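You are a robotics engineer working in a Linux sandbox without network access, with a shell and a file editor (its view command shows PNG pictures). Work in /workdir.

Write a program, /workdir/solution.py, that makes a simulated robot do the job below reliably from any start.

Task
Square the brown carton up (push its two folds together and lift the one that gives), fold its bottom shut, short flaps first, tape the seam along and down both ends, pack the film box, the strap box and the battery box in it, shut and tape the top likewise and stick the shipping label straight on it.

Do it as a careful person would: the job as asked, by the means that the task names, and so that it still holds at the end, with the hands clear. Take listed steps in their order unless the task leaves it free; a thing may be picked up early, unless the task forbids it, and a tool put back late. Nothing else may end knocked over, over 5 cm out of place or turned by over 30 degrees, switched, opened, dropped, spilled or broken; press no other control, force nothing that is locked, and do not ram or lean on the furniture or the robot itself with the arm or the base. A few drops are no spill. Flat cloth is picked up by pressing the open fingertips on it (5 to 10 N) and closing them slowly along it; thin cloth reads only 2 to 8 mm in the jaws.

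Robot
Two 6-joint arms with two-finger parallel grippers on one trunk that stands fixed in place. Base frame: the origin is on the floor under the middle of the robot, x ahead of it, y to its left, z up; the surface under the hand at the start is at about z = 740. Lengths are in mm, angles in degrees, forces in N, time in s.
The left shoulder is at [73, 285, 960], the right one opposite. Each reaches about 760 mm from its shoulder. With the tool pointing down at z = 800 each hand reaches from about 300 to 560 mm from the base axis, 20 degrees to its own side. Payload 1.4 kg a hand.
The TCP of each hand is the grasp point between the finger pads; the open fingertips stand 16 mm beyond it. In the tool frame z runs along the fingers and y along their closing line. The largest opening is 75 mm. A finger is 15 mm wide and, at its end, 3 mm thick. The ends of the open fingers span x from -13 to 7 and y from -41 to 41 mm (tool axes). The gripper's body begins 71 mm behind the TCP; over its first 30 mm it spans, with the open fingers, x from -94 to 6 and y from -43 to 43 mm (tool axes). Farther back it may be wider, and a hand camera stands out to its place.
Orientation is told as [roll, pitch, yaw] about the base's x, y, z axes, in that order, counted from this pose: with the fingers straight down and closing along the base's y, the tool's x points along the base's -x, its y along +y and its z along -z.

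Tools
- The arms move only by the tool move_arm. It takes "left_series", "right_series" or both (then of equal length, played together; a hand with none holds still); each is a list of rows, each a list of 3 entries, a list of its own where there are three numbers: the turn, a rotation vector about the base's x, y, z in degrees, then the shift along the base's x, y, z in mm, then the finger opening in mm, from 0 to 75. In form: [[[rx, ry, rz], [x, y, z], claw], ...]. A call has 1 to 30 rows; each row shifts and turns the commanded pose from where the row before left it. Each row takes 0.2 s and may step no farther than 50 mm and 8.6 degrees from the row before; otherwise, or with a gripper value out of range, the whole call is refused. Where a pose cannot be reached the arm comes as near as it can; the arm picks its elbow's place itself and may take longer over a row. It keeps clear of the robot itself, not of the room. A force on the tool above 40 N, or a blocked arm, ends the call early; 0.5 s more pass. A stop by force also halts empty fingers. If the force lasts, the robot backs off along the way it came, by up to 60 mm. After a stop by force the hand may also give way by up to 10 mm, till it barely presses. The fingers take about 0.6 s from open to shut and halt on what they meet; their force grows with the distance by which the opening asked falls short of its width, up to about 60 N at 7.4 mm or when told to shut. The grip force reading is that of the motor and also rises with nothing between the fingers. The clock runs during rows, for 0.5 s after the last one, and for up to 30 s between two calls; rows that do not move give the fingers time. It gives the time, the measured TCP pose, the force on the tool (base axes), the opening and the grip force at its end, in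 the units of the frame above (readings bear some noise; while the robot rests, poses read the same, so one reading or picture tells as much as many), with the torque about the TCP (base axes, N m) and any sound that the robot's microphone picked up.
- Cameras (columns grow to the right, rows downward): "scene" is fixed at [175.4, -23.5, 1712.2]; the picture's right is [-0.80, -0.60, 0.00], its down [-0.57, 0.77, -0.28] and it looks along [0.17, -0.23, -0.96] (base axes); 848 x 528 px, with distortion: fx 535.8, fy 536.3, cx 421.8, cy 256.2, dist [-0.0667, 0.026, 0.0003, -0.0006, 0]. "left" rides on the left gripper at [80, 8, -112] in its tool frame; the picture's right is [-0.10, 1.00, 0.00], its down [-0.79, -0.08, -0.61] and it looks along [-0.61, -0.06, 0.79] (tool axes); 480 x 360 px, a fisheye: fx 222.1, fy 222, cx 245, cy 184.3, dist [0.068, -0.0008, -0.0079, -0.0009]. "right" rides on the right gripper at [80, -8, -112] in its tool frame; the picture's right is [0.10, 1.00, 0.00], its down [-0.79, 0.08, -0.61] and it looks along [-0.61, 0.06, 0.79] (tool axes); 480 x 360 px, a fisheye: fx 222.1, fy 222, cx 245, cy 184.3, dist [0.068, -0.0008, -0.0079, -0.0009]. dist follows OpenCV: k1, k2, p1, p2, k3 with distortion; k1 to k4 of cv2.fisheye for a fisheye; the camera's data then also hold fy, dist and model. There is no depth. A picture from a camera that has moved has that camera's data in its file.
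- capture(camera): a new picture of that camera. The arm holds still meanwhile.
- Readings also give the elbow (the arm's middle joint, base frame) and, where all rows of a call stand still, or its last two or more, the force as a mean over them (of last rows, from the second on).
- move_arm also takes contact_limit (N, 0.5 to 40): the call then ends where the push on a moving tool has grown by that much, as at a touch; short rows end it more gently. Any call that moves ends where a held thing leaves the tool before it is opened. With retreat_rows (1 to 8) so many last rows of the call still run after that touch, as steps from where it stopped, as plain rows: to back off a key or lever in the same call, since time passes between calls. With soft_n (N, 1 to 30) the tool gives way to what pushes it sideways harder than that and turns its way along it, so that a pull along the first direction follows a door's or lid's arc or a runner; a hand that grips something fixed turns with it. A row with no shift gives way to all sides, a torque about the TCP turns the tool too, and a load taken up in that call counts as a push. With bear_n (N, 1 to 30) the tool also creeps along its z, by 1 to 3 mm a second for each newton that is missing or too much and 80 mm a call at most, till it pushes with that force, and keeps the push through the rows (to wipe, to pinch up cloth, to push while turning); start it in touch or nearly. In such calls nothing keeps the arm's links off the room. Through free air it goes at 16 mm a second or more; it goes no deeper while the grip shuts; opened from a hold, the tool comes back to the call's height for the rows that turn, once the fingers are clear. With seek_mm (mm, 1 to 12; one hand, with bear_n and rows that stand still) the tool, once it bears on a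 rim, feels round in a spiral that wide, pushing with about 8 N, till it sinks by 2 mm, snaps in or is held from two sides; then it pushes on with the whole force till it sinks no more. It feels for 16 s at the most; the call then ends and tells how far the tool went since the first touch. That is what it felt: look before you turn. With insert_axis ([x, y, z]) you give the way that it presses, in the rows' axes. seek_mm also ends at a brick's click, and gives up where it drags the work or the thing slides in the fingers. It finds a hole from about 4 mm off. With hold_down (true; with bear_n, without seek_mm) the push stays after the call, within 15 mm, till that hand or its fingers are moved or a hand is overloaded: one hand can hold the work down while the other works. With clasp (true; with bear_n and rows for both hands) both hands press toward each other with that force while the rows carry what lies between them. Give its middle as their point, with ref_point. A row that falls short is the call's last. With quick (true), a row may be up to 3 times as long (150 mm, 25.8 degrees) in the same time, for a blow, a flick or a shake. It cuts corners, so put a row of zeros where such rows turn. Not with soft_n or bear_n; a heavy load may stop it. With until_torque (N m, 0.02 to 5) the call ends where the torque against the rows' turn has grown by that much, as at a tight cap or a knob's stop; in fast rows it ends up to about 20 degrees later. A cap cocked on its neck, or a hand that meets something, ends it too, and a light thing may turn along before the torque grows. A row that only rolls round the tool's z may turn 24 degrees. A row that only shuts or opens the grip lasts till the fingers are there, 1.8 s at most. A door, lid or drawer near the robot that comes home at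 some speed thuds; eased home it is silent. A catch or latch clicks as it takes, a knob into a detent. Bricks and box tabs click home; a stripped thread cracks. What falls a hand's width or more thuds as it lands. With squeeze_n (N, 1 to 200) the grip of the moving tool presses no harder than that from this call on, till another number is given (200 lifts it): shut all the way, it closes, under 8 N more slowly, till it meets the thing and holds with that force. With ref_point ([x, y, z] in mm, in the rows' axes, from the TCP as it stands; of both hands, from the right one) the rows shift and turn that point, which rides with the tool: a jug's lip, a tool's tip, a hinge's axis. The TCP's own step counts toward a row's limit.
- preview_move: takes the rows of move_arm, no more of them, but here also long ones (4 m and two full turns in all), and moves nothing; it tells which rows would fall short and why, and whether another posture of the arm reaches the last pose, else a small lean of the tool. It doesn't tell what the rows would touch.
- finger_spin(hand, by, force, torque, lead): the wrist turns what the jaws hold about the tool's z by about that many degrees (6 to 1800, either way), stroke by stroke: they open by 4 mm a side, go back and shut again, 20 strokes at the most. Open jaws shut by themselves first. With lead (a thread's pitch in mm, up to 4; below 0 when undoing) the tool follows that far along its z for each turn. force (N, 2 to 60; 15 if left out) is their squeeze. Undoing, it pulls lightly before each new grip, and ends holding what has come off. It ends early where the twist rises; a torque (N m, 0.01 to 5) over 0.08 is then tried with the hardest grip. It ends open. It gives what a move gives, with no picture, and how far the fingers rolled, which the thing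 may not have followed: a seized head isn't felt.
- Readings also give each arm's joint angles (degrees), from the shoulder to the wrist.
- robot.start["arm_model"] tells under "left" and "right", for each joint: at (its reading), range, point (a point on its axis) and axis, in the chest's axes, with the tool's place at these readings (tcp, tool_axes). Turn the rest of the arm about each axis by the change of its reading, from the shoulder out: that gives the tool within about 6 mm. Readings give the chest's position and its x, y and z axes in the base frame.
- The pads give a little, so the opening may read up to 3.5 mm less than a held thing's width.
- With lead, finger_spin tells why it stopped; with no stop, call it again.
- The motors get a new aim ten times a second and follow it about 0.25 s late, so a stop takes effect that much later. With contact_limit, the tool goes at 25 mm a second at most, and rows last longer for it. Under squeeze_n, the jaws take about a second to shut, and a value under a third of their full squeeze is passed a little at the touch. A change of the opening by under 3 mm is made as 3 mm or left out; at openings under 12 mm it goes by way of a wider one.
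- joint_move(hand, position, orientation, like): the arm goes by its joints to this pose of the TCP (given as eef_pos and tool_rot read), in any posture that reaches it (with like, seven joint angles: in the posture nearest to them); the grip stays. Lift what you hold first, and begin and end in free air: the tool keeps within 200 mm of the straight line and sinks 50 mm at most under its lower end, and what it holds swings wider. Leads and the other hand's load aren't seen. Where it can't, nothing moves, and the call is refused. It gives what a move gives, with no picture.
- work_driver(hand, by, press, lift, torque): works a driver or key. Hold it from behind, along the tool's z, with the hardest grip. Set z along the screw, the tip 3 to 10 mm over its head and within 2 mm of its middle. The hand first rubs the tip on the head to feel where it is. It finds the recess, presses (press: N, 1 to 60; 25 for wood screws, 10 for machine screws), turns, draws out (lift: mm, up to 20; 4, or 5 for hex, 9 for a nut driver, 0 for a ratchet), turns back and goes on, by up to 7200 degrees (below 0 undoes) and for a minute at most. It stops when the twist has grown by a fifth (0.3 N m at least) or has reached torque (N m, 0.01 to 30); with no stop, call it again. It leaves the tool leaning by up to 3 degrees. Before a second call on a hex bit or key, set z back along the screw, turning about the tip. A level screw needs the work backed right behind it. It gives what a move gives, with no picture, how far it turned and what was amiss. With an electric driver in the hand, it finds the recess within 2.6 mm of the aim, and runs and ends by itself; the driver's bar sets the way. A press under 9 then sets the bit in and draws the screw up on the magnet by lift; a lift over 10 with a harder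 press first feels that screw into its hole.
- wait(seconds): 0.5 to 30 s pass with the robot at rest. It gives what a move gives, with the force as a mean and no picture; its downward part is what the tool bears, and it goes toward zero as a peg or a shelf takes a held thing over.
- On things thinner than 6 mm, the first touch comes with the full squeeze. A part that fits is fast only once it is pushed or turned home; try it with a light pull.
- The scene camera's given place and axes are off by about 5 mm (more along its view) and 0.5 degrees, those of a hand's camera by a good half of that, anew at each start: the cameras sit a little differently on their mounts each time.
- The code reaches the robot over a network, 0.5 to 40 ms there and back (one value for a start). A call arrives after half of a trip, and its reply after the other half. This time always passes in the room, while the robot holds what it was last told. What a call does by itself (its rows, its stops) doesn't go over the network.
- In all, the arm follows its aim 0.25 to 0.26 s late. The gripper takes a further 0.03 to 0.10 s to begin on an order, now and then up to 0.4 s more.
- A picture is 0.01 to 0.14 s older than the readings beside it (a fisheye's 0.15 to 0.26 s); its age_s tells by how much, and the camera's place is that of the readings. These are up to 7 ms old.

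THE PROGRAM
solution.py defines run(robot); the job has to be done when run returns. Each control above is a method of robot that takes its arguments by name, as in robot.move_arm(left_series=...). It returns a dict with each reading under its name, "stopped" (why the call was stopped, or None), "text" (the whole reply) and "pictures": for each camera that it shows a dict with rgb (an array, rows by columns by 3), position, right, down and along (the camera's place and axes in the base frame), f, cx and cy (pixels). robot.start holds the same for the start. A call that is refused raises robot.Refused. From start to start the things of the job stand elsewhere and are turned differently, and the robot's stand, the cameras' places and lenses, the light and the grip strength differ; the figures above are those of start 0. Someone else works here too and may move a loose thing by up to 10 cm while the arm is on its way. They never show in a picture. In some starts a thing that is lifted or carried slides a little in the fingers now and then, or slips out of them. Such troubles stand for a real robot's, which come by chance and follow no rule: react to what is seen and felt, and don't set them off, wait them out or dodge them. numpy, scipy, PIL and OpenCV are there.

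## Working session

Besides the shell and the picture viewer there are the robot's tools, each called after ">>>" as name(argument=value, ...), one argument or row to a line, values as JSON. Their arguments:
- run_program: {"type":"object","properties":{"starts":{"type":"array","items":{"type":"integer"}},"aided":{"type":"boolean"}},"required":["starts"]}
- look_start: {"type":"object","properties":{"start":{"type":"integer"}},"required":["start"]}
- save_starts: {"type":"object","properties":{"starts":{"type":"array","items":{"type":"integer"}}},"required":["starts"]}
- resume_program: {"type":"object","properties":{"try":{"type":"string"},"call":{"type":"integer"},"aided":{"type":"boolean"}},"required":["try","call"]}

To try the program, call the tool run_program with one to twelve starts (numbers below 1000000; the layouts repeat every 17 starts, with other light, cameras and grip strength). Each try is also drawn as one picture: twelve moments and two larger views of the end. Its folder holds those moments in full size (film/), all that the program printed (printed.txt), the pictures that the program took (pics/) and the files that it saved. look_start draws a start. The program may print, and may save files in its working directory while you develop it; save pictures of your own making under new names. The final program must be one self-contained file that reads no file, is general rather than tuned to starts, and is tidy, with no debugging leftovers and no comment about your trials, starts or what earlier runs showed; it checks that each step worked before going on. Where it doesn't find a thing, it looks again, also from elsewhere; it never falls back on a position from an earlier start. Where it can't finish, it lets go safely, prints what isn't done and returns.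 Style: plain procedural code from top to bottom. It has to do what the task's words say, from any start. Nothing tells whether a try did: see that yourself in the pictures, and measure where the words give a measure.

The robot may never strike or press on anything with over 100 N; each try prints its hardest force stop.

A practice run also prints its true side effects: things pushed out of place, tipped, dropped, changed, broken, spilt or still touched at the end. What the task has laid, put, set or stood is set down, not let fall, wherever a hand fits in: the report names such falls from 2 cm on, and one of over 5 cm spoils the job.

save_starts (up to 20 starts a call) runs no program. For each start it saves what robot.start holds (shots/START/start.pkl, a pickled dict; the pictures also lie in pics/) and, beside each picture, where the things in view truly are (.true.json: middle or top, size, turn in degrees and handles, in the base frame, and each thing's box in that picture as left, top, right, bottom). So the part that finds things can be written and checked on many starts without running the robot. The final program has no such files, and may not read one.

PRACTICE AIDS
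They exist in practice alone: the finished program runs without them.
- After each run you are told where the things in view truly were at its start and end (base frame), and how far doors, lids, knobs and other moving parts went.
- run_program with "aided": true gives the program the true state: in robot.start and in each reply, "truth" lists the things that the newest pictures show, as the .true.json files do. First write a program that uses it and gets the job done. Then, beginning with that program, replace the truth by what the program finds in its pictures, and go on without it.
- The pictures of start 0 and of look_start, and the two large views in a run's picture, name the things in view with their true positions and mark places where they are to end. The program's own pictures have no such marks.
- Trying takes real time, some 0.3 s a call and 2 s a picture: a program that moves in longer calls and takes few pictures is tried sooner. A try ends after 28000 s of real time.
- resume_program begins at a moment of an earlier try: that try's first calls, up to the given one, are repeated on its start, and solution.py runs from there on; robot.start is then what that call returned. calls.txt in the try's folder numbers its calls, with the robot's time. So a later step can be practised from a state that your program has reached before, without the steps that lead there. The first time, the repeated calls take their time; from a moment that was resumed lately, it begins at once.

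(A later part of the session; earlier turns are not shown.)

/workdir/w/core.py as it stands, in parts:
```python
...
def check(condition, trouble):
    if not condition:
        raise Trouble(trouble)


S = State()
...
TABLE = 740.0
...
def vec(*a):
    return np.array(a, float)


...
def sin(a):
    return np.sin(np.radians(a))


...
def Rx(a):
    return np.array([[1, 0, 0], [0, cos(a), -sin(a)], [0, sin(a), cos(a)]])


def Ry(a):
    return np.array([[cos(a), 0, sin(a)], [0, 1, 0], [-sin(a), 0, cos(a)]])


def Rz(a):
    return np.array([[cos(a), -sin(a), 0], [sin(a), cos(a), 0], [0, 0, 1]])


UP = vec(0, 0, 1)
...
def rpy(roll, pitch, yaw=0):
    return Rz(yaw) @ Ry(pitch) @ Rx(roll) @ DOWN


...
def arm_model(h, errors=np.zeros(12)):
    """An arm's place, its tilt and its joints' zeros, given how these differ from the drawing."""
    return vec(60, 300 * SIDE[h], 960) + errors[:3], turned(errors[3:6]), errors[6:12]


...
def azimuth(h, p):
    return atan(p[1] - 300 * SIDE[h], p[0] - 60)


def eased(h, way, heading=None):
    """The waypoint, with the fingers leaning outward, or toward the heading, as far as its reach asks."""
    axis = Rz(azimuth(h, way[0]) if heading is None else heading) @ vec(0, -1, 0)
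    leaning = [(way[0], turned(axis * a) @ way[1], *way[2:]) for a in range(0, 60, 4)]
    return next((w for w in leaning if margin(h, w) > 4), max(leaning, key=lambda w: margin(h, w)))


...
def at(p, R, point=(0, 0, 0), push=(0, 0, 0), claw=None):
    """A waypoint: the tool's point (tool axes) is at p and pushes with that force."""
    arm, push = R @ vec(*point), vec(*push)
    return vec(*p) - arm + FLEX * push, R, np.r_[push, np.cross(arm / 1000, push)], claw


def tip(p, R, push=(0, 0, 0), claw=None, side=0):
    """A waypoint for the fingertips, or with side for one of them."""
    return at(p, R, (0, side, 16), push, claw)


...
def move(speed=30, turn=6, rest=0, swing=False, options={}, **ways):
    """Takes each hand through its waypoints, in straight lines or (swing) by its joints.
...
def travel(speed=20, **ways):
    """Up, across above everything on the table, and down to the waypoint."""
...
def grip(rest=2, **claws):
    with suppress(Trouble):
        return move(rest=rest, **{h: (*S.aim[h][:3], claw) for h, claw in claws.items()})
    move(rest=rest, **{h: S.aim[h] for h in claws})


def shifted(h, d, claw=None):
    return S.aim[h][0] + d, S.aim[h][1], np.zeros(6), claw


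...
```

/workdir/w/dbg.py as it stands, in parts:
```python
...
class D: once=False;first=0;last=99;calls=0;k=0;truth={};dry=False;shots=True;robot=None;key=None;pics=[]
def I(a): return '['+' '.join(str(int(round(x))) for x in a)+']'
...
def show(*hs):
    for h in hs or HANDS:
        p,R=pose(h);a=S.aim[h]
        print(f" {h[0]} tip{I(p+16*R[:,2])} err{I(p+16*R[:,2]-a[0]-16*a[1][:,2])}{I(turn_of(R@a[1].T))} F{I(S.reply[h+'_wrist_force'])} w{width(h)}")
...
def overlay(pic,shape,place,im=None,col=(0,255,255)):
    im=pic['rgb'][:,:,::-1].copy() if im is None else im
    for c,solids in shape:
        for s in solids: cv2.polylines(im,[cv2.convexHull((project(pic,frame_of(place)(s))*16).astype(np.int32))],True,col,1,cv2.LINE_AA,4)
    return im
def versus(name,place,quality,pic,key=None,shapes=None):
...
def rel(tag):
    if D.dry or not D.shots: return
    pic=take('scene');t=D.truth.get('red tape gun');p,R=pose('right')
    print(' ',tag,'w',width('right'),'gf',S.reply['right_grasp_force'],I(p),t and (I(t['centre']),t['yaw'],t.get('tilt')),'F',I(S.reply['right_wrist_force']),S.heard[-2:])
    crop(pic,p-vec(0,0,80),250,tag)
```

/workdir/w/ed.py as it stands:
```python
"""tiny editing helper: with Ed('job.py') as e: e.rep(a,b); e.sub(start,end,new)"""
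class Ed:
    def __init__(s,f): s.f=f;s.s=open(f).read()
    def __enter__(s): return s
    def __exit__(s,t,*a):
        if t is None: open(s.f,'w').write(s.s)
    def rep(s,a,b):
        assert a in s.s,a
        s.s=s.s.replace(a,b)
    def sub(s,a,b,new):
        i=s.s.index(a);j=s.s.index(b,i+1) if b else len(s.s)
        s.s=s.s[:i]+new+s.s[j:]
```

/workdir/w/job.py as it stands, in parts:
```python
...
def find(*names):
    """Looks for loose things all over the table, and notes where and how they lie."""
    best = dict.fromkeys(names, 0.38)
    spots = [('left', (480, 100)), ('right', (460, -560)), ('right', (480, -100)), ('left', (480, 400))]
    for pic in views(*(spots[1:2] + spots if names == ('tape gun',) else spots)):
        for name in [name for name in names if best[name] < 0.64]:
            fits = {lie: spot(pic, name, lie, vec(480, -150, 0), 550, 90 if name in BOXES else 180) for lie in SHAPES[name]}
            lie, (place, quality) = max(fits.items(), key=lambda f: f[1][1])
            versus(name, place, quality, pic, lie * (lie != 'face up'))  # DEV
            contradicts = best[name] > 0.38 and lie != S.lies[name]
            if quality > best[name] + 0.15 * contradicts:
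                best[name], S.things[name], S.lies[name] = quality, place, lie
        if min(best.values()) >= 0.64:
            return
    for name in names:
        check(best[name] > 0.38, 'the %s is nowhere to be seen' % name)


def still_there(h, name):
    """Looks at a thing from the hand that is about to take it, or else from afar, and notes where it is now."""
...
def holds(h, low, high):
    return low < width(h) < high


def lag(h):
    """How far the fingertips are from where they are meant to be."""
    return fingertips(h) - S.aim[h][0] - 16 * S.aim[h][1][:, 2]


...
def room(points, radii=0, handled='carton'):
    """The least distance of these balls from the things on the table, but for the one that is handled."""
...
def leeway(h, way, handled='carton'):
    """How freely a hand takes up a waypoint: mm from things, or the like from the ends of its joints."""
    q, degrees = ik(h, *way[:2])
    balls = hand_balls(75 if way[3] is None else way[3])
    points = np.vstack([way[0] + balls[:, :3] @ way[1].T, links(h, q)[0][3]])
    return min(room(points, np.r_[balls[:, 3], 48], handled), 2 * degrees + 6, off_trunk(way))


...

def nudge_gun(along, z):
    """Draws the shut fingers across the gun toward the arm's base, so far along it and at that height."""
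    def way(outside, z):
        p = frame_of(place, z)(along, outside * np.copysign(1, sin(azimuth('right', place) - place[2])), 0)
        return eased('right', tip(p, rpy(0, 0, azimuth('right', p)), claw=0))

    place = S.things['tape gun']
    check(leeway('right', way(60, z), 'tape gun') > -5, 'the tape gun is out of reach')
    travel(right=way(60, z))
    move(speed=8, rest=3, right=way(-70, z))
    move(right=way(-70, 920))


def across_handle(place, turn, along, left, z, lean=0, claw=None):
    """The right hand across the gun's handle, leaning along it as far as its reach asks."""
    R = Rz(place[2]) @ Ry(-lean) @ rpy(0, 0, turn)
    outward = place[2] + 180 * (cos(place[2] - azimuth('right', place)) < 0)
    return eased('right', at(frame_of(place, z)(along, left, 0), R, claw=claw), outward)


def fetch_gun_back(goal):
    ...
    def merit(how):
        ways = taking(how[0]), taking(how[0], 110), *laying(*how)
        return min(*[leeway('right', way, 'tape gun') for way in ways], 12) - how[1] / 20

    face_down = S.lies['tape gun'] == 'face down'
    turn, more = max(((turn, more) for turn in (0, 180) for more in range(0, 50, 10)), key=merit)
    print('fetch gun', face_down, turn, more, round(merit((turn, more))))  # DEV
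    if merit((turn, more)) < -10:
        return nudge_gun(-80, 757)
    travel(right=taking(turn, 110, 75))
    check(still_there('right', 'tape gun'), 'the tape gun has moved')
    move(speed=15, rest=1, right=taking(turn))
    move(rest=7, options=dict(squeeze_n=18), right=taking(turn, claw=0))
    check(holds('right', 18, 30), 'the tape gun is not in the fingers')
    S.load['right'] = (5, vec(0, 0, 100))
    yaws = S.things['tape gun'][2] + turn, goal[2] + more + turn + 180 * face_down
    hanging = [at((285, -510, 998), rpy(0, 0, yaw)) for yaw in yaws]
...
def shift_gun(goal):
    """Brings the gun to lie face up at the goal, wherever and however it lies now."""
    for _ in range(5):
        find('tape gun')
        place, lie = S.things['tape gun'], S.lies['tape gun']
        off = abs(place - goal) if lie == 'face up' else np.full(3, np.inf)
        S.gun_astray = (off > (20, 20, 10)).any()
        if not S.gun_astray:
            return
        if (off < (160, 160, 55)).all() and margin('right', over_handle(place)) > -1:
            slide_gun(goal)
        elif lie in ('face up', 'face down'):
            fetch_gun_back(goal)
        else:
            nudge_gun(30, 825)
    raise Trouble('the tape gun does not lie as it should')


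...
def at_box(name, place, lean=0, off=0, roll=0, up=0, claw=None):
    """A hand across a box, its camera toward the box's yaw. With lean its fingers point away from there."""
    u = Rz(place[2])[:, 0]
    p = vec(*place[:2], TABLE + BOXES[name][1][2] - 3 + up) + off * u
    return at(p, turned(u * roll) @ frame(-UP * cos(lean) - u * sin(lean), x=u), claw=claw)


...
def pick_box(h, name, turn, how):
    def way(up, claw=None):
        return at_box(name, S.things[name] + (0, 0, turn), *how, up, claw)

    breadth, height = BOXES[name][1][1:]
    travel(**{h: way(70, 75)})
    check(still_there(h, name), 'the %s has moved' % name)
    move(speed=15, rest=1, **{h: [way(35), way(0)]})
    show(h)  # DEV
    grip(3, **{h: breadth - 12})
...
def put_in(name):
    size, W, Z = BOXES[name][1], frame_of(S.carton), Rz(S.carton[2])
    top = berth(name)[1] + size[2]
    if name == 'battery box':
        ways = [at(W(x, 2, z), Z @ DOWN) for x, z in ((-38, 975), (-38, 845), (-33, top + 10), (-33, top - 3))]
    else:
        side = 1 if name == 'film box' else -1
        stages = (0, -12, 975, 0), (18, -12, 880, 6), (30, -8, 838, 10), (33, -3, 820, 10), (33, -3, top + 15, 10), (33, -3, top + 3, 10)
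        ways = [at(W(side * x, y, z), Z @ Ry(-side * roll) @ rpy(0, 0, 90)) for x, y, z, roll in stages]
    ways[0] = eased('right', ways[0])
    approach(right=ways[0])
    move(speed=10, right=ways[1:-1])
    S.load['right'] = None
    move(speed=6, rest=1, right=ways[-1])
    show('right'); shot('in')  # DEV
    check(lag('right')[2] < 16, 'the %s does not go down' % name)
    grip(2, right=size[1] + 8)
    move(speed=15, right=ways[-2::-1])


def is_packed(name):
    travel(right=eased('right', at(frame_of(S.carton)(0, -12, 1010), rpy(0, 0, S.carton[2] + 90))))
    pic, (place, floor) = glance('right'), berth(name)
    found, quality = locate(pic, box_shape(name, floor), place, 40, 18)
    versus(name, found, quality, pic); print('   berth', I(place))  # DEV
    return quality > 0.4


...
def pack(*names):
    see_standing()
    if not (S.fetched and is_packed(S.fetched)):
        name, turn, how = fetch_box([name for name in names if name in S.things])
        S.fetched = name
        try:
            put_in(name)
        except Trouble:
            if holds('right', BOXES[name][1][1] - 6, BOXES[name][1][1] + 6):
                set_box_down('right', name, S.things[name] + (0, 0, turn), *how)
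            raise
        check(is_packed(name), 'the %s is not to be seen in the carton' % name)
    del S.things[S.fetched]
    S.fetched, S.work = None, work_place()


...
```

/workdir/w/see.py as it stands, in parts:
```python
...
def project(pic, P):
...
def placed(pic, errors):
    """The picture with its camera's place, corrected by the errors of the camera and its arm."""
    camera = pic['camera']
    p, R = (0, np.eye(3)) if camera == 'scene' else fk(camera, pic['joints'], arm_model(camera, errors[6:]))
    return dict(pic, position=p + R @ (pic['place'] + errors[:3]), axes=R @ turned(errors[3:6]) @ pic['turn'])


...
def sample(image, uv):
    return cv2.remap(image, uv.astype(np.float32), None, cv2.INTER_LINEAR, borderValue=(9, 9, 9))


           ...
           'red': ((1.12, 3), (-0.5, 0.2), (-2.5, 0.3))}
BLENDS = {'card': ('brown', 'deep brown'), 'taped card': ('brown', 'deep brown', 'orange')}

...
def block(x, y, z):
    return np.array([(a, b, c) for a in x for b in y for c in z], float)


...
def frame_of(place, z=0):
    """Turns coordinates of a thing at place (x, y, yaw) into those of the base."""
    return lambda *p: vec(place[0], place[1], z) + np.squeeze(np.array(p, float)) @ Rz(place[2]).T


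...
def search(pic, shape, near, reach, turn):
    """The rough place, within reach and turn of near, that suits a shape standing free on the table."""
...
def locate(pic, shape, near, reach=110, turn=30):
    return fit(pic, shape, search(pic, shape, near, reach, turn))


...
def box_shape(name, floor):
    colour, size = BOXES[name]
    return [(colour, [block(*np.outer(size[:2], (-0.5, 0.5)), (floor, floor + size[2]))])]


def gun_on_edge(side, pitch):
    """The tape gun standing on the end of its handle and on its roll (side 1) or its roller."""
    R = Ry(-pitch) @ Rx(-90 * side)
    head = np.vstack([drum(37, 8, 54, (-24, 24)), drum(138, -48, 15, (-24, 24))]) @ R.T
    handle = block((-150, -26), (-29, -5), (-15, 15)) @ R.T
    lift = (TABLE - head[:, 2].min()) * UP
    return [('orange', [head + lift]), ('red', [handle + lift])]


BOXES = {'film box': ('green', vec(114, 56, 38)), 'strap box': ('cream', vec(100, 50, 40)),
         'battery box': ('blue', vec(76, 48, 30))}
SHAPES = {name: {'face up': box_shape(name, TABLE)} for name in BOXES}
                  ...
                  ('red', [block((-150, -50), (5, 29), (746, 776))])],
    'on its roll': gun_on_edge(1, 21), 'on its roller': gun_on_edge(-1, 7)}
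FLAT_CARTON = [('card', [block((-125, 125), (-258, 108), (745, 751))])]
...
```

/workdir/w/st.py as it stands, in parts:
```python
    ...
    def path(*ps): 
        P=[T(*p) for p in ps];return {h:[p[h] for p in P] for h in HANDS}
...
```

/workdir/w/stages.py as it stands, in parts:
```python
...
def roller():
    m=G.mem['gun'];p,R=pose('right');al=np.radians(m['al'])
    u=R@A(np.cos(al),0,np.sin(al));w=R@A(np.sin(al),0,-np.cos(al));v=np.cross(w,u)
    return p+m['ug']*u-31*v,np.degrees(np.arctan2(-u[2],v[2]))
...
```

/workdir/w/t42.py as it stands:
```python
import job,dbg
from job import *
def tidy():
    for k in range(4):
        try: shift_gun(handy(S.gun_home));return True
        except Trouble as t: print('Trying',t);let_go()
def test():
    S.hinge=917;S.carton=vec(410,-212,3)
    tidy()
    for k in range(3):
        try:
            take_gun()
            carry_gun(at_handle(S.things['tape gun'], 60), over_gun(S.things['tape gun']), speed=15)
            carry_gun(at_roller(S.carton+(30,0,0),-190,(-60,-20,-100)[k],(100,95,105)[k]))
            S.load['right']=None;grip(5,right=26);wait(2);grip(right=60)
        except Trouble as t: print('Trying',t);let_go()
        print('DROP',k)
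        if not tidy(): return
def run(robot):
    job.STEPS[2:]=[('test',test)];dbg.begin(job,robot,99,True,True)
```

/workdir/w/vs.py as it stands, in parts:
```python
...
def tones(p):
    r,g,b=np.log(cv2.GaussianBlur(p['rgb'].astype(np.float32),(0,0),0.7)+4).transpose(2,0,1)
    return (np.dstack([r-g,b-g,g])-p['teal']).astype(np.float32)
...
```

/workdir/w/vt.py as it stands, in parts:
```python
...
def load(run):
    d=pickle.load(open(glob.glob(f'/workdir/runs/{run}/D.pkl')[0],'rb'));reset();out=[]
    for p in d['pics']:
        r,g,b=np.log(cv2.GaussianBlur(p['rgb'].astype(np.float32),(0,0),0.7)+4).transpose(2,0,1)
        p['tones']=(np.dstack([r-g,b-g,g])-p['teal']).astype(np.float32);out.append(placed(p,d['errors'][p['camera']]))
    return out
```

```bash
cd /workdir/w; cat > t45.py <<'E'
import pickle,numpy as np,cv2,glob,sys
from job import *
from vs import tones
def pics(run,lo,hi,cam):
    Dd=pickle.load(open('/workdir/runs/'+run+'/D.pkl','rb'));S.errors=Dd['errors']
    return [placed(dict(p,tones=tones(p)),S.errors[p['camera']]) for p in Dd['pics'] if lo<=p['call']<=hi and p['camera']==cam]
if __name__=='__main__':
    a=pics('106_start108',331,380,'right')[1];b=pics('106_start100',402,420,'left')[0]
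    ims=[overlay(a,box_shape('strap box',748),vec(391,-205,89)),overlay(b,box_shape('film box',TABLE),vec(690,59,26))]
    P=frame_of(vec(391,-205,89),788)(block(range(-40,41,20),range(-18,19,12),(0,)))
    print(sample(a['tones'],project(a,P)[None])[0].round(2).tolist());print(a['teal'],a['call'])
    print(sample(a['rgb'],project(a,P)[None])[0].tolist())
    cv2.imwrite('a.png',cv2.resize(np.hstack(ims),None,fx=1.4,fy=1.4))
E
python3 t45.py
```

```text
[[0.41999998688697815, -0.23999999463558197, -0.7699999809265137], [0.47999998927116394, -0.2199999988079071, -1.3700000047683716], [0.4300000071525574, -0.25, -0.9100000262260437], [0.4399999976158142, -0.23999999463558197, -1.0099999904632568], [0.5, -0.2800000011920929, -0.8700000047683716], [0.47999998927116394, -0.28999999165534973, -0.9200000166893005], [0.47999998927116394, -0.38999998569488525, -1.1200000047683716], [0.4300000071525574, -0.3700000047683716, -1.1299999952316284], [0.49000000953674316, -0.3499999940395355, -0.8899999856948853], [0.5899999737739563, -0.28999999165534973, -1.6799999475479126], [0.47999998927116394, -0.3499999940395355, -1.0700000524520874], [0.46000000834465027, -0.3799999952316284, -0.9599999785423279], [0.49000000953674316, -0.38999998569488525, -1.0099999904632568], [0.4699999988079071, -0.36000001430511475, -0.8799999952316284], [0.4699999988079071, -0.33000001311302185, -1.0299999713897705], [0.4399999976158142, -0.25, -0.7799999713897705], [0.4399999976158142, -0.23000000417232513, -0.699999988079071], [0.4000000059604645, -0.23999999463558197, -0.6499999761581421], [0.4699999988079071, -0.20000000298023224, -0.9700000286102295], [0.44999998807907104, -0.25, -0.800000011920929]]
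[-0.3 -0.   4.7] 371
[[52, 47, 34], [27, 21, 15], [42, 36, 25], [39, 34, 24], [52, 43, 30], [50, 42, 29], [35, 28, 15], [36, 33, 20], [52, 43, 28], [21, 13, 9], [39, 33, 20], [44, 37, 22], [43, 36, 22], [47, 39, 25], [38, 32, 20], [53, 46, 33], [56, 50, 36], [57, 52, 37], [40, 33, 25], [53, 45, 33]]
```

View /workdir/w/a.png

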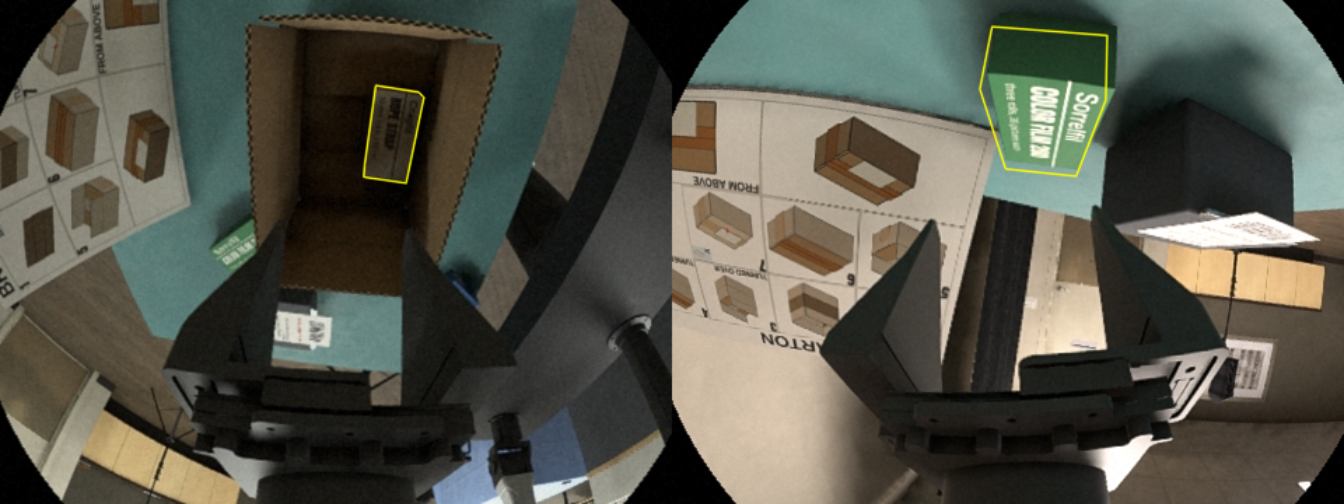

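```bash
cd /workdir/w; cat > t46.py <<'E'
import pickle,numpy as np,cv2,glob,sys,re
from job import *
from vs import tones
keep=[]
for d in sorted(glob.glob('/workdir/runs/099_*')+glob.glob('/workdir/runs/106_*')):
    L=open(d+'/log.txt').read();m=re.search(r'== step 13 call (\d+)',L)
    if not m: continue
    lo=int(m.group(1));m=re.search(r'== step 16 call (\d+)',L);hi=int(m.group(1)) if m else lo+45
    B=re.findall(r'see (\w+ box) right \[(.*?)\] q([-\d.]+).*\n   berth \[(.*?)\]',L)
    Dd=pickle.load(open(d+'/D.pkl','rb'));S.errors=Dd['errors'];k=0
    for p in Dd['pics']:
        if lo<=p['call']<=hi and p['camera']=='right' and k<len(B):
            pos,R=fk('right',p['joints'],arm_model('right',S.errors['right'][6:]))
            if pos[2]>990 and R[2,2]<-0.9 and np.hypot(*(pos[:2]-np.array(B[k][3].split(),float)[:2]))<70:
                pic=placed(dict(p,tones=tones(p)),S.errors['right']);keep.append((d[-12:],{x:pic[x] for x in pic if x!='truth'},B[k],k));k+=1
pickle.dump(keep,open('inside.pkl','wb'))
for d,pic,(name,found,q,berth),k in keep:
    if name!='strap box' and float(q)>0.6: continue
    place=np.array(found.split(),float);z=788 if name!='battery box' else 818
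    T=lambda pl,z:np.median(sample(pic['tones'],project(pic,frame_of(pl,z)(block(range(-30,31,4),range(-16,17,4),(0,))))[None])[0],0)
    other=place+vec(*(Rz(place[2])@vec(0,-78,0))[:2],0)
    print(d,k,name,q,T(place,z).round(2).tolist() if 0 else ' '.join('%.2f'%x for x in T(place,z)),'| empty',' '.join('%.2f'%x for x in T(other,788)) if k==0 and name=='strap box' else '')
E
python3 t46.py
```

```text
/099_start59 0 strap box 0.74 0.31 -0.11 -0.13 | empty 0.60 -0.52 -1.59
/099_start60 0 strap box 0.80 0.34 -0.09 -0.09 | empty 0.57 -0.43 -1.47
/099_start61 0 strap box 0.82 0.34 -0.10 -0.24 | empty 0.59 -0.51 -1.63
/099_start62 1 strap box 0.91 0.35 -0.08 0.10 | empty 
/099_start63 0 strap box 0.87 0.31 -0.09 -0.25 | empty 0.55 -0.47 -1.50
/099_start64 0 strap box 0.68 0.35 -0.10 -0.34 | empty 0.60 -0.52 -1.70
/099_start65 0 strap box 0.84 0.33 -0.10 -0.19 | empty 0.58 -0.47 -1.60
/099_start66 0 strap box 0.76 0.36 -0.11 -0.13 | empty 0.61 -0.49 -1.61
/099_start67 0 strap box 0.87 0.36 -0.10 -0.20 | empty 0.57 -0.42 -1.51
/099_start73 0 strap box 0.76 0.33 -0.10 -0.15 | empty 0.56 -0.46 -1.40
/099_start87 0 strap box 0.85 0.35 -0.11 -0.09 | empty 0.60 -0.49 -1.51
106_start100 0 strap box 0.77 0.36 -0.11 -0.30 | empty 0.61 -0.50 -1.52
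106_start101 0 strap box 0.83 0.35 -0.10 -0.18 | empty 0.64 -0.52 -1.85
106_start102 0 strap box 0.81 0.32 -0.10 -0.26 | empty 0.54 -0.42 -1.51
106_start103 0 strap box 0.91 0.34 -0.09 -0.04 | empty 0.66 -0.54 -1.86
106_start104 0 strap box 0.89 0.34 -0.10 -0.04 | empty 0.60 -0.45 -1.68
106_start105 0 strap box 0.71 0.29 -0.11 0.00 | empty 0.52 -0.46 -1.40
106_start106 0 strap box 0.76 0.36 -0.11 -0.21 | empty 0.61 -0.49 -1.44
106_start107 0 strap box 0.76 0.30 -0.10 -0.06 | empty 0.53 -0.46 -1.47
106_start108 0 strap box 0.03 0.48 -0.31 -0.99 | empty 0.69 -0.60 -1.79
106_start109 0 strap box 0.86 0.33 -0.10 0.01 | empty 0.55 -0.42 -1.26
106_start110 0 strap box 0.77 0.32 -0.11 -0.09 | empty 0.55 -0.48 -1.53
```

```bash
cd /workdir/w; python3 - <<'E'
from ed import Ed
with Ed('see.py') as e:
    e.rep('''    """The tape gun standing on the end of its handle and on its roll (side 1) or its roller."""''','''    """The tape gun standing on the edge where its roll (side 1) or its roller is, its head raised by pitch."""''')
    e.rep("""    'on its roll': gun_on_edge(1, 21), 'on its roller': gun_on_edge(-1, 7)}""","""    'on its roll': gun_on_edge(1, 21), 'on its nose': gun_on_edge(1, -49), 'on its roller': gun_on_edge(-1, 7)}""")
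with Ed('job.py') as e:
    e.sub("def nudge_gun(along, z):","def across_handle(",'''def tip_gun_over():
    """Takes a gun that stands on its edge by its handle, and tips it until it comes to lie flat."""
    def way(turn, lean, roll, up=0, claw=None):
        Q, edge = Rz(place[2]) @ Rx(roll), vec(0, -24 * np.sign(roll), 0)
        p = frame_of(place, TABLE + up)(edge) + Q @ (handle - edge)
        return at(p, Q @ Ry(-lean) @ rpy(0, 0, turn), claw=claw)

    def merit(how):
        turn, lean, roll = how
        ways = way(turn, lean, 0, 60), way(turn, lean, 0), way(turn, lean, roll)
        lying = frame_of(place, TABLE + 25)(20, -80 * np.sign(roll), 0)
        free = room(lying[None], 50, 'tape gun'), lying[0] - S.edge
        return min(*[leeway('right', w, 'tape gun') for w in ways], *free, 15) - lean / 10 + roll / 50

    place, corners = S.things['tape gun'], SHAPES['tape gun'][S.lies['tape gun']][1][1][0]
    handle = 0.3 * corners[:4].mean(0) + 0.7 * corners[4:].mean(0) - TABLE * UP
    turn, lean, roll = how = max(((turn, lean, roll) for turn in (0, 180) for lean in (15, 30, 45) for roll in (-45, 45)), key=merit)
    print('tip gun', how, round(merit(how)))  # DEV
    check(merit(how) > -15, 'the tape gun is out of reach')
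    travel(right=eased('right', way(turn, lean, 0, 90, 75)))
    move(speed=15, rest=1, right=[way(turn, lean, 0, 60), way(turn, lean, 0)])
    grip(4, right=0)
    show('right'); rel('edge')  # DEV
    move(speed=10, turn=4, rest=2, right=[way(turn, lean, roll * t) for t in (0.3, 0.6, 1)])
    show('right'); rel('tipped')  # DEV
    grip(4, right=75)
    move(speed=15, right=eased('right', shifted('right', 30 * UP - 70 * S.aim['right'][1][:, 2])))


def draw_gun_nearer():
    """Draws the shut fingers across the handle of a gun that lies far off, toward the arm's base."""
    def way(outside, z):
        p = frame_of(place, z)(-80, outside * np.copysign(1, sin(azimuth('right', place) - place[2])), 0)
        return eased('right', tip(p, rpy(0, 0, azimuth('right', p)), claw=0))

    place = S.things['tape gun']
    check(leeway('right', way(60, 757), 'tape gun') > -5, 'the tape gun is out of reach')
    travel(right=way(60, 757))
    move(speed=8, rest=3, right=way(-70, 757))
    move(right=way(-70, 900))


''')
    e.rep("return nudge_gun(-80, 757)","return draw_gun_nearer()")
    e.rep("nudge_gun(30, 825)","tip_gun_over()")
    e.rep("""    def way(up, claw=None):
        return at_box(name, S.things[name] + (0, 0, turn), *how, up, claw)

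    breadth, height = BOXES[name][1][1:]
    travel(**{h: way(70, 75)})
    check(still_there(h, name), 'the %s has moved' % name)
    move(speed=15, rest=1, **{h: [way(35), way(0)]})
""","""    def way(up, aside=0, claw=None):
        place = S.things[name]
        return at_box(name, place + Rz(place[2]) @ vec(0, aside, turn), *how, up, claw)

    breadth, height = BOXES[name][1][1:]
    travel(**{h: way(70 + max(how[0], 0), claw=75)})
    check(still_there(h, name), 'the %s has moved' % name)
    for aside in (0, 8, -8):
        move(speed=15, rest=1, **{h: [way(35, aside), way(0, aside)]})
        if lag(h)[2] < 10:
            break
        show(h)  # DEV
""")
    e.rep("""    check(lag('right')[2] < 16, 'the %s does not go down' % name)
""","""    check(holds('right', size[1] - 6, size[1] + 6), 'the %s has slipped out' % name)
    check(lag('right')[2] < 16, 'the %s does not go down' % name)
""")
    e.rep("""        check(is_packed(name), 'the %s is not to be seen in the carton' % name)
""","")
    e.rep("""            versus(name, place, quality, pic, lie * (lie != 'face up'))  # DEV
""","""            if place[0] < S.edge or name in BOXES and np.hypot(*(place - S.things.get(name, place))[:2]) > 250:
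                quality -= 0.2
            versus(name, place, quality, pic, lie * (lie != 'face up'))  # DEV
""")
E
cat > t47.py <<'E'
from t45 import *
ims=[]
for run,lo,hi in (('106_start111',185,215),('102_start66',116,120)):
    for pic in pics(run,lo,hi,'scene')[-3:]:
        t=pic['truth'].get('red tape gun')
        r=[locate(pic,sh,vec(480,-450,0),300,180) for sh in SHAPES['tape gun'].values()]
        print(run,pic['call'],' '.join('%s %.2f'%(I(a),b) for a,b in r))
        k=int(np.argmax([b for a,b in r]));im=overlay(pic,list(SHAPES['tape gun'].values())[k],r[k][0])
        c=vec(*r[k][0][:2],790);u,v=project(pic,c);n=int(190*pic['f']/np.linalg.norm(c-pic['position']))
        ims.append(cv2.resize(cv2.getRectSubPix(im,(2*n,2*n),(float(u),float(v))),(250,250),interpolation=cv2.INTER_CUBIC))
cv2.imwrite('a.png',np.hstack(ims))
E
python3 t47.py
```

```text
106_start111 196 [400 -586 9] 0.66 [406 -590 38] 0.27 [377 -574 38] 0.34 [422 -527 -39] 0.37 [390 -588 32] 0.18
106_start111 203 [484 -202 139] 0.19 [476 -218 166] 0.47 [486 -189 140] 0.40 [556 -248 -23] 0.16 [490 -190 139] 0.32
106_start111 209 [568 -666 103] 0.31 [572 -692 132] 0.40 [496 -514 110] 0.50 [517 -564 106] 0.47 [510 -542 108] 0.51
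102_start66 118 [340 -674 -89] 0.12 [286 -434 -99] 0.25 [373 -720 84] 0.25 [388 -615 -97] 0.41 [357 -753 74] 0.20
```

View /workdir/w/a.png

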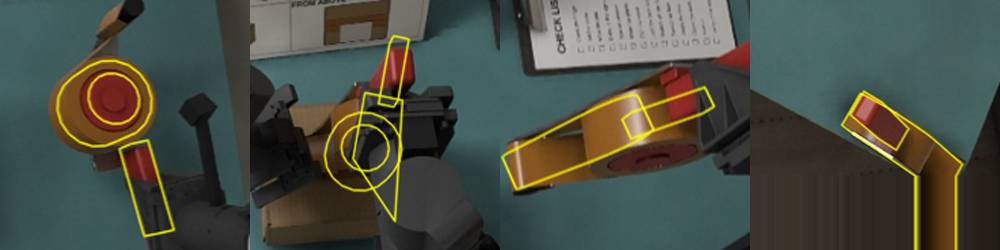

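```bash
cd /workdir/w; sed -i "s/(('106_start111',185,215),('102_start66',116,120))/(('106_start111',212,275),)/; s/'scene')\[-3:\]/'scene')[:4]/" t47.py; python3 t47.py
```

```text
106_start111 219 [461 -218 -105] 0.25 [740 -283 160] 0.25 [391 -459 100] 0.45 [383 -451 85] 0.48 [400 -477 96] 0.46
106_start111 246 [270 -520 44] 0.20 [740 -286 158] 0.25 [255 -514 63] 0.57 [252 -494 25] 0.16 [257 -526 60] 0.21
106_start111 273 [460 -218 -108] 0.25 [738 -286 158] 0.25 [180 -486 85] 0.69 [436 -174 -91] 0.25 [178 -509 84] 0.29
```

View /workdir/w/a.png

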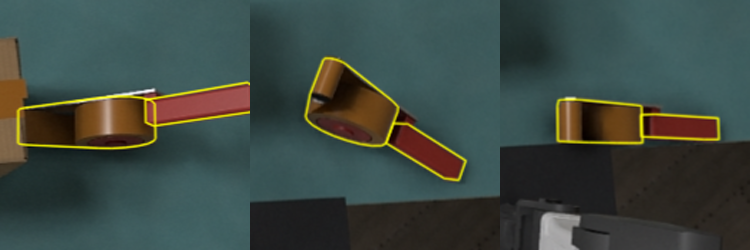

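```bash
cd /workdir/w; python3 - <<'E'
from ed import Ed
with Ed('see.py') as e:
    e.rep("return [('orange', [head + lift]), ('red', [handle + lift])]","return [('tape', [head + lift]), ('red', [handle + lift])]")
    e.rep("'taped card': ('brown', 'deep brown', 'orange')}","'tape': ('orange', 'deep brown'), 'taped card': ('brown', 'deep brown', 'orange')}")
E
sed -i "s/(('106_start111',212,275),)/(('106_start111',212,275),('102_start66',116,120),('103_start68',100,105),('103_start68',210,213),('103_start66',98,101),('106_start111',170,176))/" t47.py; python3 t47.py
```

```text
106_start111 219 [461 -218 -105] 0.25 [740 -283 160] 0.25 [391 -458 100] 0.49 [383 -451 85] 0.53 [398 -477 95] 0.49
106_start111 246 [270 -520 44] 0.20 [740 -286 158] 0.25 [255 -514 63] 0.60 [252 -494 25] 0.17 [257 -526 60] 0.23
106_start111 273 [460 -218 -108] 0.25 [738 -286 158] 0.25 [178 -486 86] 0.73 [436 -174 -91] 0.25 [178 -509 84] 0.31
102_start66 118 [340 -674 -89] 0.12 [286 -434 -99] 0.25 [373 -720 84] 0.25 [388 -615 -97] 0.42 [357 -753 74] 0.21
103_start68 104 [480 -610 62] 0.21 [738 -438 147] 0.25 [468 -605 79] 0.56 [466 -581 -1] 0.24 [471 -622 77] 0.19
103_start68 212 [456 -356 86] 0.32 [738 -438 147] 0.25 [454 -357 94] 0.56 [440 -360 -84] 0.14 [447 -376 104] 0.34
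103_start66 100 [577 -580 65] 0.76 [576 -582 84] 0.17 [571 -580 78] 0.39 [566 -531 -90] 0.19 [580 -592 72] 0.13
```

```bash
cd /workdir/w; cat > /workdir/solution.py <<'E'
import sys; sys.path.insert(0,'/workdir/w')
from t42 import run
E
sed -i 's/S.carton=vec(410,-212,3)/S.carton=vec(410,-150,3)/; s/S.carton+(30,0,0),-190/S.carton+(30,-62,0),-190/' t42.py; python3 -c "import t42"
```

```text
(no output)
```

>>> run_program(
  starts=[57,68,73,111],
  aided=true,
)

```text
start 57: the program ran to its end; ended at 304 s after 158 calls; force stops 0; side effects: none; picture: runs/107_start57/film.png
truly, at the start (base frame, mm): brown carton middle [400.0, -205.0, 742.0], turned -90.0 degrees; film box middle [585.0, -34.0, 759.0], turned -140.0 degrees; brown carton inside top [355.0, -205.0, 818.0], turned -90.0 degrees; strap box middle [379.0, -10.0, 760.0], turned -82.0 degrees; battery box middle [251.0, 42.0, 755.0], turned 142.0 degrees; shipping label middle [505.0, 100.0, 815.0], turned -90.0 degrees; brown carton back bottom flap middle [311.0, -355.0, 751.0], turned to 0.0 degrees (shut 90.0, open 0.0); brown carton front bottom flap middle [311.0, -205.0, 742.0], turned to 0.0 degrees (shut 90.0, open 0.0); brown carton left bottom flap middle [315.0, -170.0, 748.0], turned to 0.0 degrees (shut 90.0, open 0.0); brown carton back wall middle [400.0, -355.0, 751.0], turned to 178.0 degrees (shut 90.0, open 0.0); brown carton left wall middle [400.0, -170.0, 748.0], turned to 2.0 degrees (shut 90.0, open 0.0); brown carton back top flap middle [489.0, -355.0, 751.0], turned to 0.0 degrees (shut 90.0, open 0.0); brown carton front top flap middle [489.0, -205.0, 742.0], turned to 0.0 degrees (shut 90.0, open 0.0); brown carton left top flap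 middle [485.0, -170.0, 748.0], turned to 0.0 degrees (shut 90.0, open 0.0); label feeder middle [531.0, 100.0, 777.0], turned -90.0 degrees; red tape gun middle [414.0, -616.0, 769.0], turned 10.0 degrees
truly, at the end (base frame, mm): brown carton middle [399.0, -204.0, 742.0], turned -90.0 degrees; film box middle [585.0, -34.0, 759.0], turned -140.0 degrees; brown carton inside top [354.0, -204.0, 819.0], turned -90.0 degrees; strap box middle [379.0, -10.0, 760.0], turned -82.0 degrees; battery box middle [251.0, 42.0, 755.0], turned 142.0 degrees; shipping label middle [505.0, 100.0, 815.0], turned -90.0 degrees
truly, parts that move: brown carton back bottom flap turns from 90 (shut) to 0 (open) degrees: 0 at the start, 0 to 0.2 on the way, 0.2 at the end; brown carton front bottom flap turns from 90 (shut) to 0 (open) degrees: 0 at the start, -0.1 to 0 on the way, -0.1 at the end; brown carton left bottom flap turns from 90 (shut) to 0 (open) degrees: 0 at the start, 0 to 0.4 on the way, 0.4 at the end; brown carton back wall turns from 90 (shut) to 0 (open) degrees: 178 at the start, 178 to 178 on the way, 178 at the end; brown carton left wall turns from 90 (shut) to 0 (open) degrees: 2 at the start, 2 to 2 on the way, 2 at the end; brown carton back top flap turns from 90 (shut) to 0 (open) degrees: 0 at the start, 0 to 0.5 on the way, 0.5 at the end; brown carton front top flap turns from 90 (shut) to 0 (open) degrees: 0 at the start, 0 to 0.1 on the way, 0.1 at the end; brown carton left top flap turns from 90 (shut) to 0 (open) degrees: 0 at the start, 0 to 0.2 on the way, 0.2 at the end

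start 68: the program ran to its end; ended at 226 s after 123 calls; force stops 0; side effects: none; picture: runs/107_start68/film.png
truly, at the start (base frame, mm): brown carton middle [317.0, -256.0, 742.0], turned -66.0 degrees; film box middle [485.0, -88.0, 759.0], turned 177.0 degrees; brown carton inside top [276.0, -274.0, 818.0], turned -66.0 degrees; strap box middle [314.0, -70.0, 760.0], turned 33.0 degrees; battery box middle [304.0, 76.0, 755.0], turned 45.0 degrees; shipping label middle [493.0, 83.0, 815.0], turned -116.0 degrees; brown carton back bottom flap middle [298.0, -429.0, 751.0], turned to 0.0 degrees (shut 90.0, open 0.0); brown carton back wall middle [379.0, -392.0, 751.0], turned to 178.0 degrees (shut 90.0, open 0.0); brown carton front bottom flap middle [236.0, -293.0, 742.0], turned to 0.0 degrees (shut 90.0, open 0.0); brown carton back top flap middle [460.0, -355.0, 751.0], turned to 0.0 degrees (shut 90.0, open 0.0); brown carton left bottom flap middle [225.0, -259.0, 748.0], turned to 0.0 degrees (shut 90.0, open 0.0); brown carton left wall middle [302.0, -224.0, 748.0], turned to 2.0 degrees (shut 90.0, open 0.0); brown carton front top flap middle [398.0, -219.0, 742.0], turned to 0.0 degrees (shut 90.0, open 0.0); brown carton left top flap middle [380.0, -189.0, 748.0], turned to 0.0 degrees (shut 90.0, open 0.0); red tape gun middle [364.0, -666.0, 769.0], turned 10.0 degrees; label feeder middle [516.0, 72.0, 777.0], turned -116.0 degrees
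truly, at the end (base frame, mm): brown carton middle [316.0, -254.0, 742.0], turned -65.0 degrees; film box middle [485.0, -88.0, 759.0], turned 177.0 degrees; brown carton inside top [275.0, -273.0, 818.0], turned -65.0 degrees; strap box middle [314.0, -70.0, 760.0], turned 33.0 degrees; battery box middle [304.0, 76.0, 755.0], turned 45.0 degrees; shipping label middle [493.0, 83.0, 815.0], turned -116.0 degrees; brown carton back bottom flap middle [298.0, -428.0, 751.0], turned to 0.3 degrees (shut 90.0, open 0.0)
truly, parts that move: brown carton back bottom flap turns from 90 (shut) to 0 (open) degrees: 0 at the start, 0 to 0.3 on the way, 0.3 at the end; brown carton back wall turns from 90 (shut) to 0 (open) degrees: 178 at the start, 178 to 178 on the way, 178 at the end; brown carton front bottom flap turns from 90 (shut) to 0 (open) degrees: 0 at the start, -0.1 to 0.1 on the way, 0.1 at the end; brown carton back top flap turns from 90 (shut) to 0 (open) degrees: 0 at the start, -0.3 to 0.4 on the way, -0.3 at the end; brown carton left bottom flap turns from 90 (shut) to 0 (open) degrees: 0 at the start, 0 to 0.5 on the way, 0.5 at the end; brown carton left wall turns from 90 (shut) to 0 (open) degrees: 2 at the start, 2 to 2 on the way, 2 at the end; brown carton front top flap turns from 90 (shut) to 0 (open) degrees: 0 at the start, 0 to 0.3 on the way, 0.3 at the end; brown carton left top flap turns from 90 (shut) to 0 (open) degrees: 0 at the start, 0 to 0.3 on the way, 0.1 at the end

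start 73: the program ran to its end; ended at 361 s after 195 calls; force stops 0; side effects: none; picture: runs/107_start73/film.png
truly, at the start (base frame, mm): brown carton middle [360.0, -220.0, 742.0], turned -78.0 degrees; film box middle [563.0, -100.0, 759.0], turned -13.0 degrees; brown carton inside top [316.0, -230.0, 818.0], turned -78.0 degrees; strap box middle [355.0, -21.0, 760.0], turned -143.0 degrees; battery box middle [267.0, 148.0, 755.0], turned -52.0 degrees; shipping label middle [496.0, 157.0, 815.0], turned -104.0 degrees; brown carton left bottom flap middle [270.0, -204.0, 748.0], turned to 0.0 degrees (shut 90.0, open 0.0); brown carton front bottom flap middle [273.0, -239.0, 742.0], turned to 0.0 degrees (shut 90.0, open 0.0); brown carton left wall middle [353.0, -186.0, 748.0], turned to 2.0 degrees (shut 90.0, open 0.0); brown carton back bottom flap middle [305.0, -385.0, 751.0], turned to 0.0 degrees (shut 90.0, open 0.0); brown carton back wall middle [392.0, -367.0, 751.0], turned to 178.0 degrees (shut 90.0, open 0.0); brown carton left top flap middle [436.0, -168.0, 748.0], turned to 0.0 degrees (shut 90.0, open 0.0); brown carton front top flap middle [447.0, -202.0, 742.0], turned to 0.0 degrees (shut 90.0, open 0.0); brown carton back top flap middle [478.0, -348.0, 751.0], turned to 0.0 degrees (shut 90.0, open 0.0); label feeder middle [521.0, 151.0, 777.0], turned -104.0 degrees; red tape gun middle [414.0, -616.0, 769.0], turned 10.0 degrees
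truly, at the end (base frame, mm): brown carton middle [383.0, -204.0, 742.0], turned -86.0 degrees; film box middle [565.0, -100.0, 759.0], turned -12.0 degrees; brown carton inside top [339.0, -208.0, 818.0], turned -86.0 degrees; strap box middle [355.0, -21.0, 760.0], turned -143.0 degrees; battery box middle [267.0, 148.0, 755.0], turned -52.0 degrees; shipping label middle [496.0, 157.0, 815.0], turned -104.0 degrees
truly, parts that move: brown carton left bottom flap turns from 90 (shut) to 0 (open) degrees: 0 at the start, 0 to 0.4 on the way, 0.2 at the end; brown carton front bottom flap turns from 90 (shut) to 0 (open) degrees: 0 at the start, 0 to 0 on the way, 0 at the end; brown carton left wall turns from 90 (shut) to 0 (open) degrees: 2 at the start, 2 to 2 on the way, 2 at the end; brown carton back bottom flap turns from 90 (shut) to 0 (open) degrees: 0 at the start, 0 to 0.5 on the way, 0.5 at the end; brown carton back wall turns from 90 (shut) to 0 (open) degrees: 178 at the start, 178 to 178 on the way, 178 at the end; brown carton left top flap turns from 90 (shut) to 0 (open) degrees: 0 at the start, -0.1 to 0.1 on the way, -0.1 at the end; brown carton front top flap turns from 90 (shut) to 0 (open) degrees: 0 at the start, 0 to 0.4 on the way, 0.2 at the end; brown carton back top flap turns from 90 (shut) to 0 (open) degrees: 0 at the start, -0.7 to 0.4 on the way, 0.4 at the end

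start 111: the program ran to its end; ended at 369 s after 187 calls; force stops 0; side effects: order gun on the floor; picture: runs/107_start111/film.png
truly, at the start (base frame, mm): brown carton middle [290.0, -83.0, 742.0], turned -90.0 degrees; film box middle [482.0, 106.0, 759.0], turned 173.0 degrees; brown carton inside top [245.0, -83.0, 818.0], turned -90.0 degrees; strap box middle [348.0, 175.0, 760.0], turned 11.0 degrees; battery box middle [359.0, 276.0, 755.0], turned -166.0 degrees; shipping label middle [459.0, 227.0, 815.0], turned -96.0 degrees; label feeder middle [485.0, 224.0, 777.0], turned -96.0 degrees; brown carton left wall middle [290.0, -48.0, 748.0], turned to 2.0 degrees (shut 90.0, open 0.0); brown carton left bottom flap middle [205.0, -48.0, 748.0], turned to 0.0 degrees (shut 90.0, open 0.0); brown carton front bottom flap middle [201.0, -83.0, 742.0], turned to 0.0 degrees (shut 90.0, open 0.0); brown carton left top flap middle [375.0, -48.0, 748.0], turned to 0.0 degrees (shut 90.0, open 0.0); brown carton front top flap middle [379.0, -83.0, 742.0], turned to 0.0 degrees (shut 90.0, open 0.0); brown carton back wall middle [290.0, -233.0, 751.0], turned to 178.0 degrees (shut 90.0, open 0.0); brown carton back bottom flap middle [202.0, -233.0, 751.0], turned to 0.0 degrees (shut 90.0, open 0.0); brown carton back top flap middle [379.0, -233.0, 751.0], turned to 0.0 degrees (shut 90.0, open 0.0)
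truly, at the end (base frame, mm): brown carton middle [290.0, -83.0, 742.0], turned -90.0 degrees; film box middle [482.0, 106.0, 759.0], turned 173.0 degrees; brown carton inside top [245.0, -83.0, 818.0], turned -90.0 degrees; strap box middle [348.0, 175.0, 760.0], turned 11.0 degrees; battery box middle [359.0, 276.0, 755.0], turned -166.0 degrees; shipping label middle [459.0, 227.0, 815.0], turned -96.0 degrees
truly, parts that move: brown carton left wall turns from 90 (shut) to 0 (open) degrees: 2 at the start, 2 to 2 on the way, 2 at the end; brown carton left bottom flap turns from 90 (shut) to 0 (open) degrees: 0 at the start, 0 to 0 on the way, 0 at the end; brown carton front bottom flap turns from 90 (shut) to 0 (open) degrees: 0 at the start, 0 to 0 on the way, 0 at the end; brown carton left top flap turns from 90 (shut) to 0 (open) degrees: 0 at the start, 0 to 0 on the way, 0 at the end; brown carton front top flap turns from 90 (shut) to 0 (open) degrees: 0 at the start, 0 to 0 on the way, 0 at the end; brown carton back wall turns from 90 (shut) to 0 (open) degrees: 178 at the start, 178 to 178 on the way, 178 at the end; brown carton back bottom flap turns from 90 (shut) to 0 (open) degrees: 0 at the start, 0 to 0 on the way, 0 at the end; brown carton back top flap turns from 90 (shut) to 0 (open) degrees: 0 at the start, 0 to 0 on the way, 0 at the end
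```

```bash
cd /workdir/w; for s in 57 68 73 111; do echo "== $s"; sed -n '/== step 2/,$p' ../runs/107_start$s/log.txt | grep -v "^  hang\|^  over\|^  laid\|q0.2[0-9] \|q0.0" | sed 's/  see tape gun//; s/UNREACH.*/UNREACH/' | uniq | cut -c1-110 | head -48; done
```

```text
== 57
== step 2 call 54 t 84.8
 scene [407 -607 11] q0.80  
 right [409 -610 11] q0.85  true [414 -616 769] 10.0
 r tip[356 -636 752] err[-1 1 -2][0 0 0] F[0 1 4] w21.8
DROP 0
 scene [477 -603 94] q0.59 on its roll 
tip gun (0, 15, -45) -76
Trying the tape gun is out of reach
 scene [477 -603 94] q0.59 on its roll 
tip gun (0, 15, -45) -76
Trying the tape gun is out of reach
 scene [477 -603 94] q0.59 on its roll 
PARKLAG left [-4 2 -11]
tip gun (0, 15, -45) -76
Trying the tape gun is out of reach
 scene [478 -604 95] q0.60 on its roll 
tip gun (0, 15, -45) -79
Trying the tape gun is out of reach
The carton is packed, taped and labelled.
END t 304.4 calls 158
== 68
== step 2 call 54 t 84.0
 scene [357 -659 11] q0.78  
 right [360 -663 11] q0.84  true [364 -666 769] 10.0
 r tip[306 -691 753] err[-2 -1 0][0 0 0] F[-2 2 4] w21.9
DROP 0
 scene [530 -532 83] q0.75  
fetch gun False 0 0 12
 scene [530 -532 83] q0.75  
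UNREACH
 scene [374 -657 13] q0.78  
 right [377 -661 12] q0.83  true [381 -664 769] 11.0
 r tip[323 -690 752] err[-3 -1 -1][0 0 0] F[0 -1 5] w21.9
DROP 1
 scene [496 -562 115] q0.77 on its roll 
tip gun (0, 15, -45) -114
Trying the tape gun is out of reach
 scene [499 -563 116] q0.78 on its roll 
tip gun (0, 15, -45) -116
Trying the tape gun is out of reach
 scene [496 -562 115] q0.76 on its roll 
tip gun (0, 15, -45) -114
Trying the tape gun is out of reach
 scene [498 -562 116] q0.78 on its roll 
tip gun (0, 15, -45) -116
Trying the tape gun is out of reach
The carton is packed, taped and labelled.
END t 221.9 calls 123
== 73
== step 2 call 54 t 85.1
 scene [415 -614 11] q0.79  
 right [418 -618 10] q0.84  true [414 -616 769] 10.0
 r tip[366 -644 751] err[0 1 -2][0 0 0] F[0 -2 4] w21.7
   hub 172 121
Trying the tape gun has slid in the fingers
DROP 0
 scene [400 -607 5] q0.78  
 right [402 -609 4] q0.66  true [399 -609 769] 3.0
 r tip[346 -631 751] err[-1 -2 -2][-1 0 0] F[0 0 4] w22.0
DROP 1
 scene [455 -578 104] q0.67 face down 
fetch gun True 180 0 12
 scene [455 -578 104] q0.67 face down 
 scene [445 -628 6] q0.78  
 right [445 -632 5] q0.79  true [444 -630 769] 5.0
 scene [422 -605 11] q0.80  
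 right [423 -609 11] q0.76  true [420 -607 769] 10.0
 r tip[370 -636 750] err[-1 0 -4][0 0 -1] F[-1 0 4] w21.7
DROP 2
 scene [443 -372 100] q0.66 on its roll 
tip gun (180, 15, -45) 13
 r tip[454 -432 763] err[1 1 -2][0 0 0] F[2 -2 3] w33.8
  edge w 33.8 gf 51.9 [455 -436 779] ('[440 -364 799]', 99.0, 90) F [2 -2 3] []
 r tip[431 -435 775] err[2 2 0][1 0 0] F[4 -2 -1] w33.8
  tipped w 33.8 gf 52.2 [421 -441 786] ('[392 -369 802]', 118.0, 135) F [4 -2 -1] []
 scene [376 -380 148] q0.85 face down 
fetch gun True 180 0 12
 right [379 -375 146] q0.40  true [372 -373 778] 148.0
 scene [440 -621 10] q0.79  
 right [440 -625 8] q0.73  true [439 -623 769] 8.0
 scene [421 -605 11] q0.80  
The carton is packed, taped and labelled.
END t 361.2 calls 195
== 111
== step 2 call 54 t 85.8
 scene [361 -512 11] q0.79  
 right [362 -513 11] q0.84  true [364 -516 769] 10.0
 r tip[308 -538 751] err[-2 2 -3][0 0 0] F[1 -1 4] w21.8
   hub 169 159
Trying the tape gun has slid in the fingers
DROP 0
 right [248 -453 3] q0.43 on its nose true [205 -411 1031] 145.0
 right [253 -446 4] q0.42 on its nose true [211 -410 1028] 144.0
tip gun (180, 30, 45) 13
 r tip[225 -451 869] err[-2 3 -3][1 0 0] F[2 1 2] w0.0
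  edge w 0.0 gf 42.0 [217 -452 883] None F [2 1 2] ['heard: thud']
 r tip[234 -555 852] err[0 -1 1][0 0 0] F[1 6 2] w0.0
  tipped w 0.0 gf 43.0 [226 -566 862] None F [1 6 2] ['heard: thud']
Trying the tape gun is nowhere to be seen
The carton is packed, taped and labelled.
END t 368.6 calls 187
```

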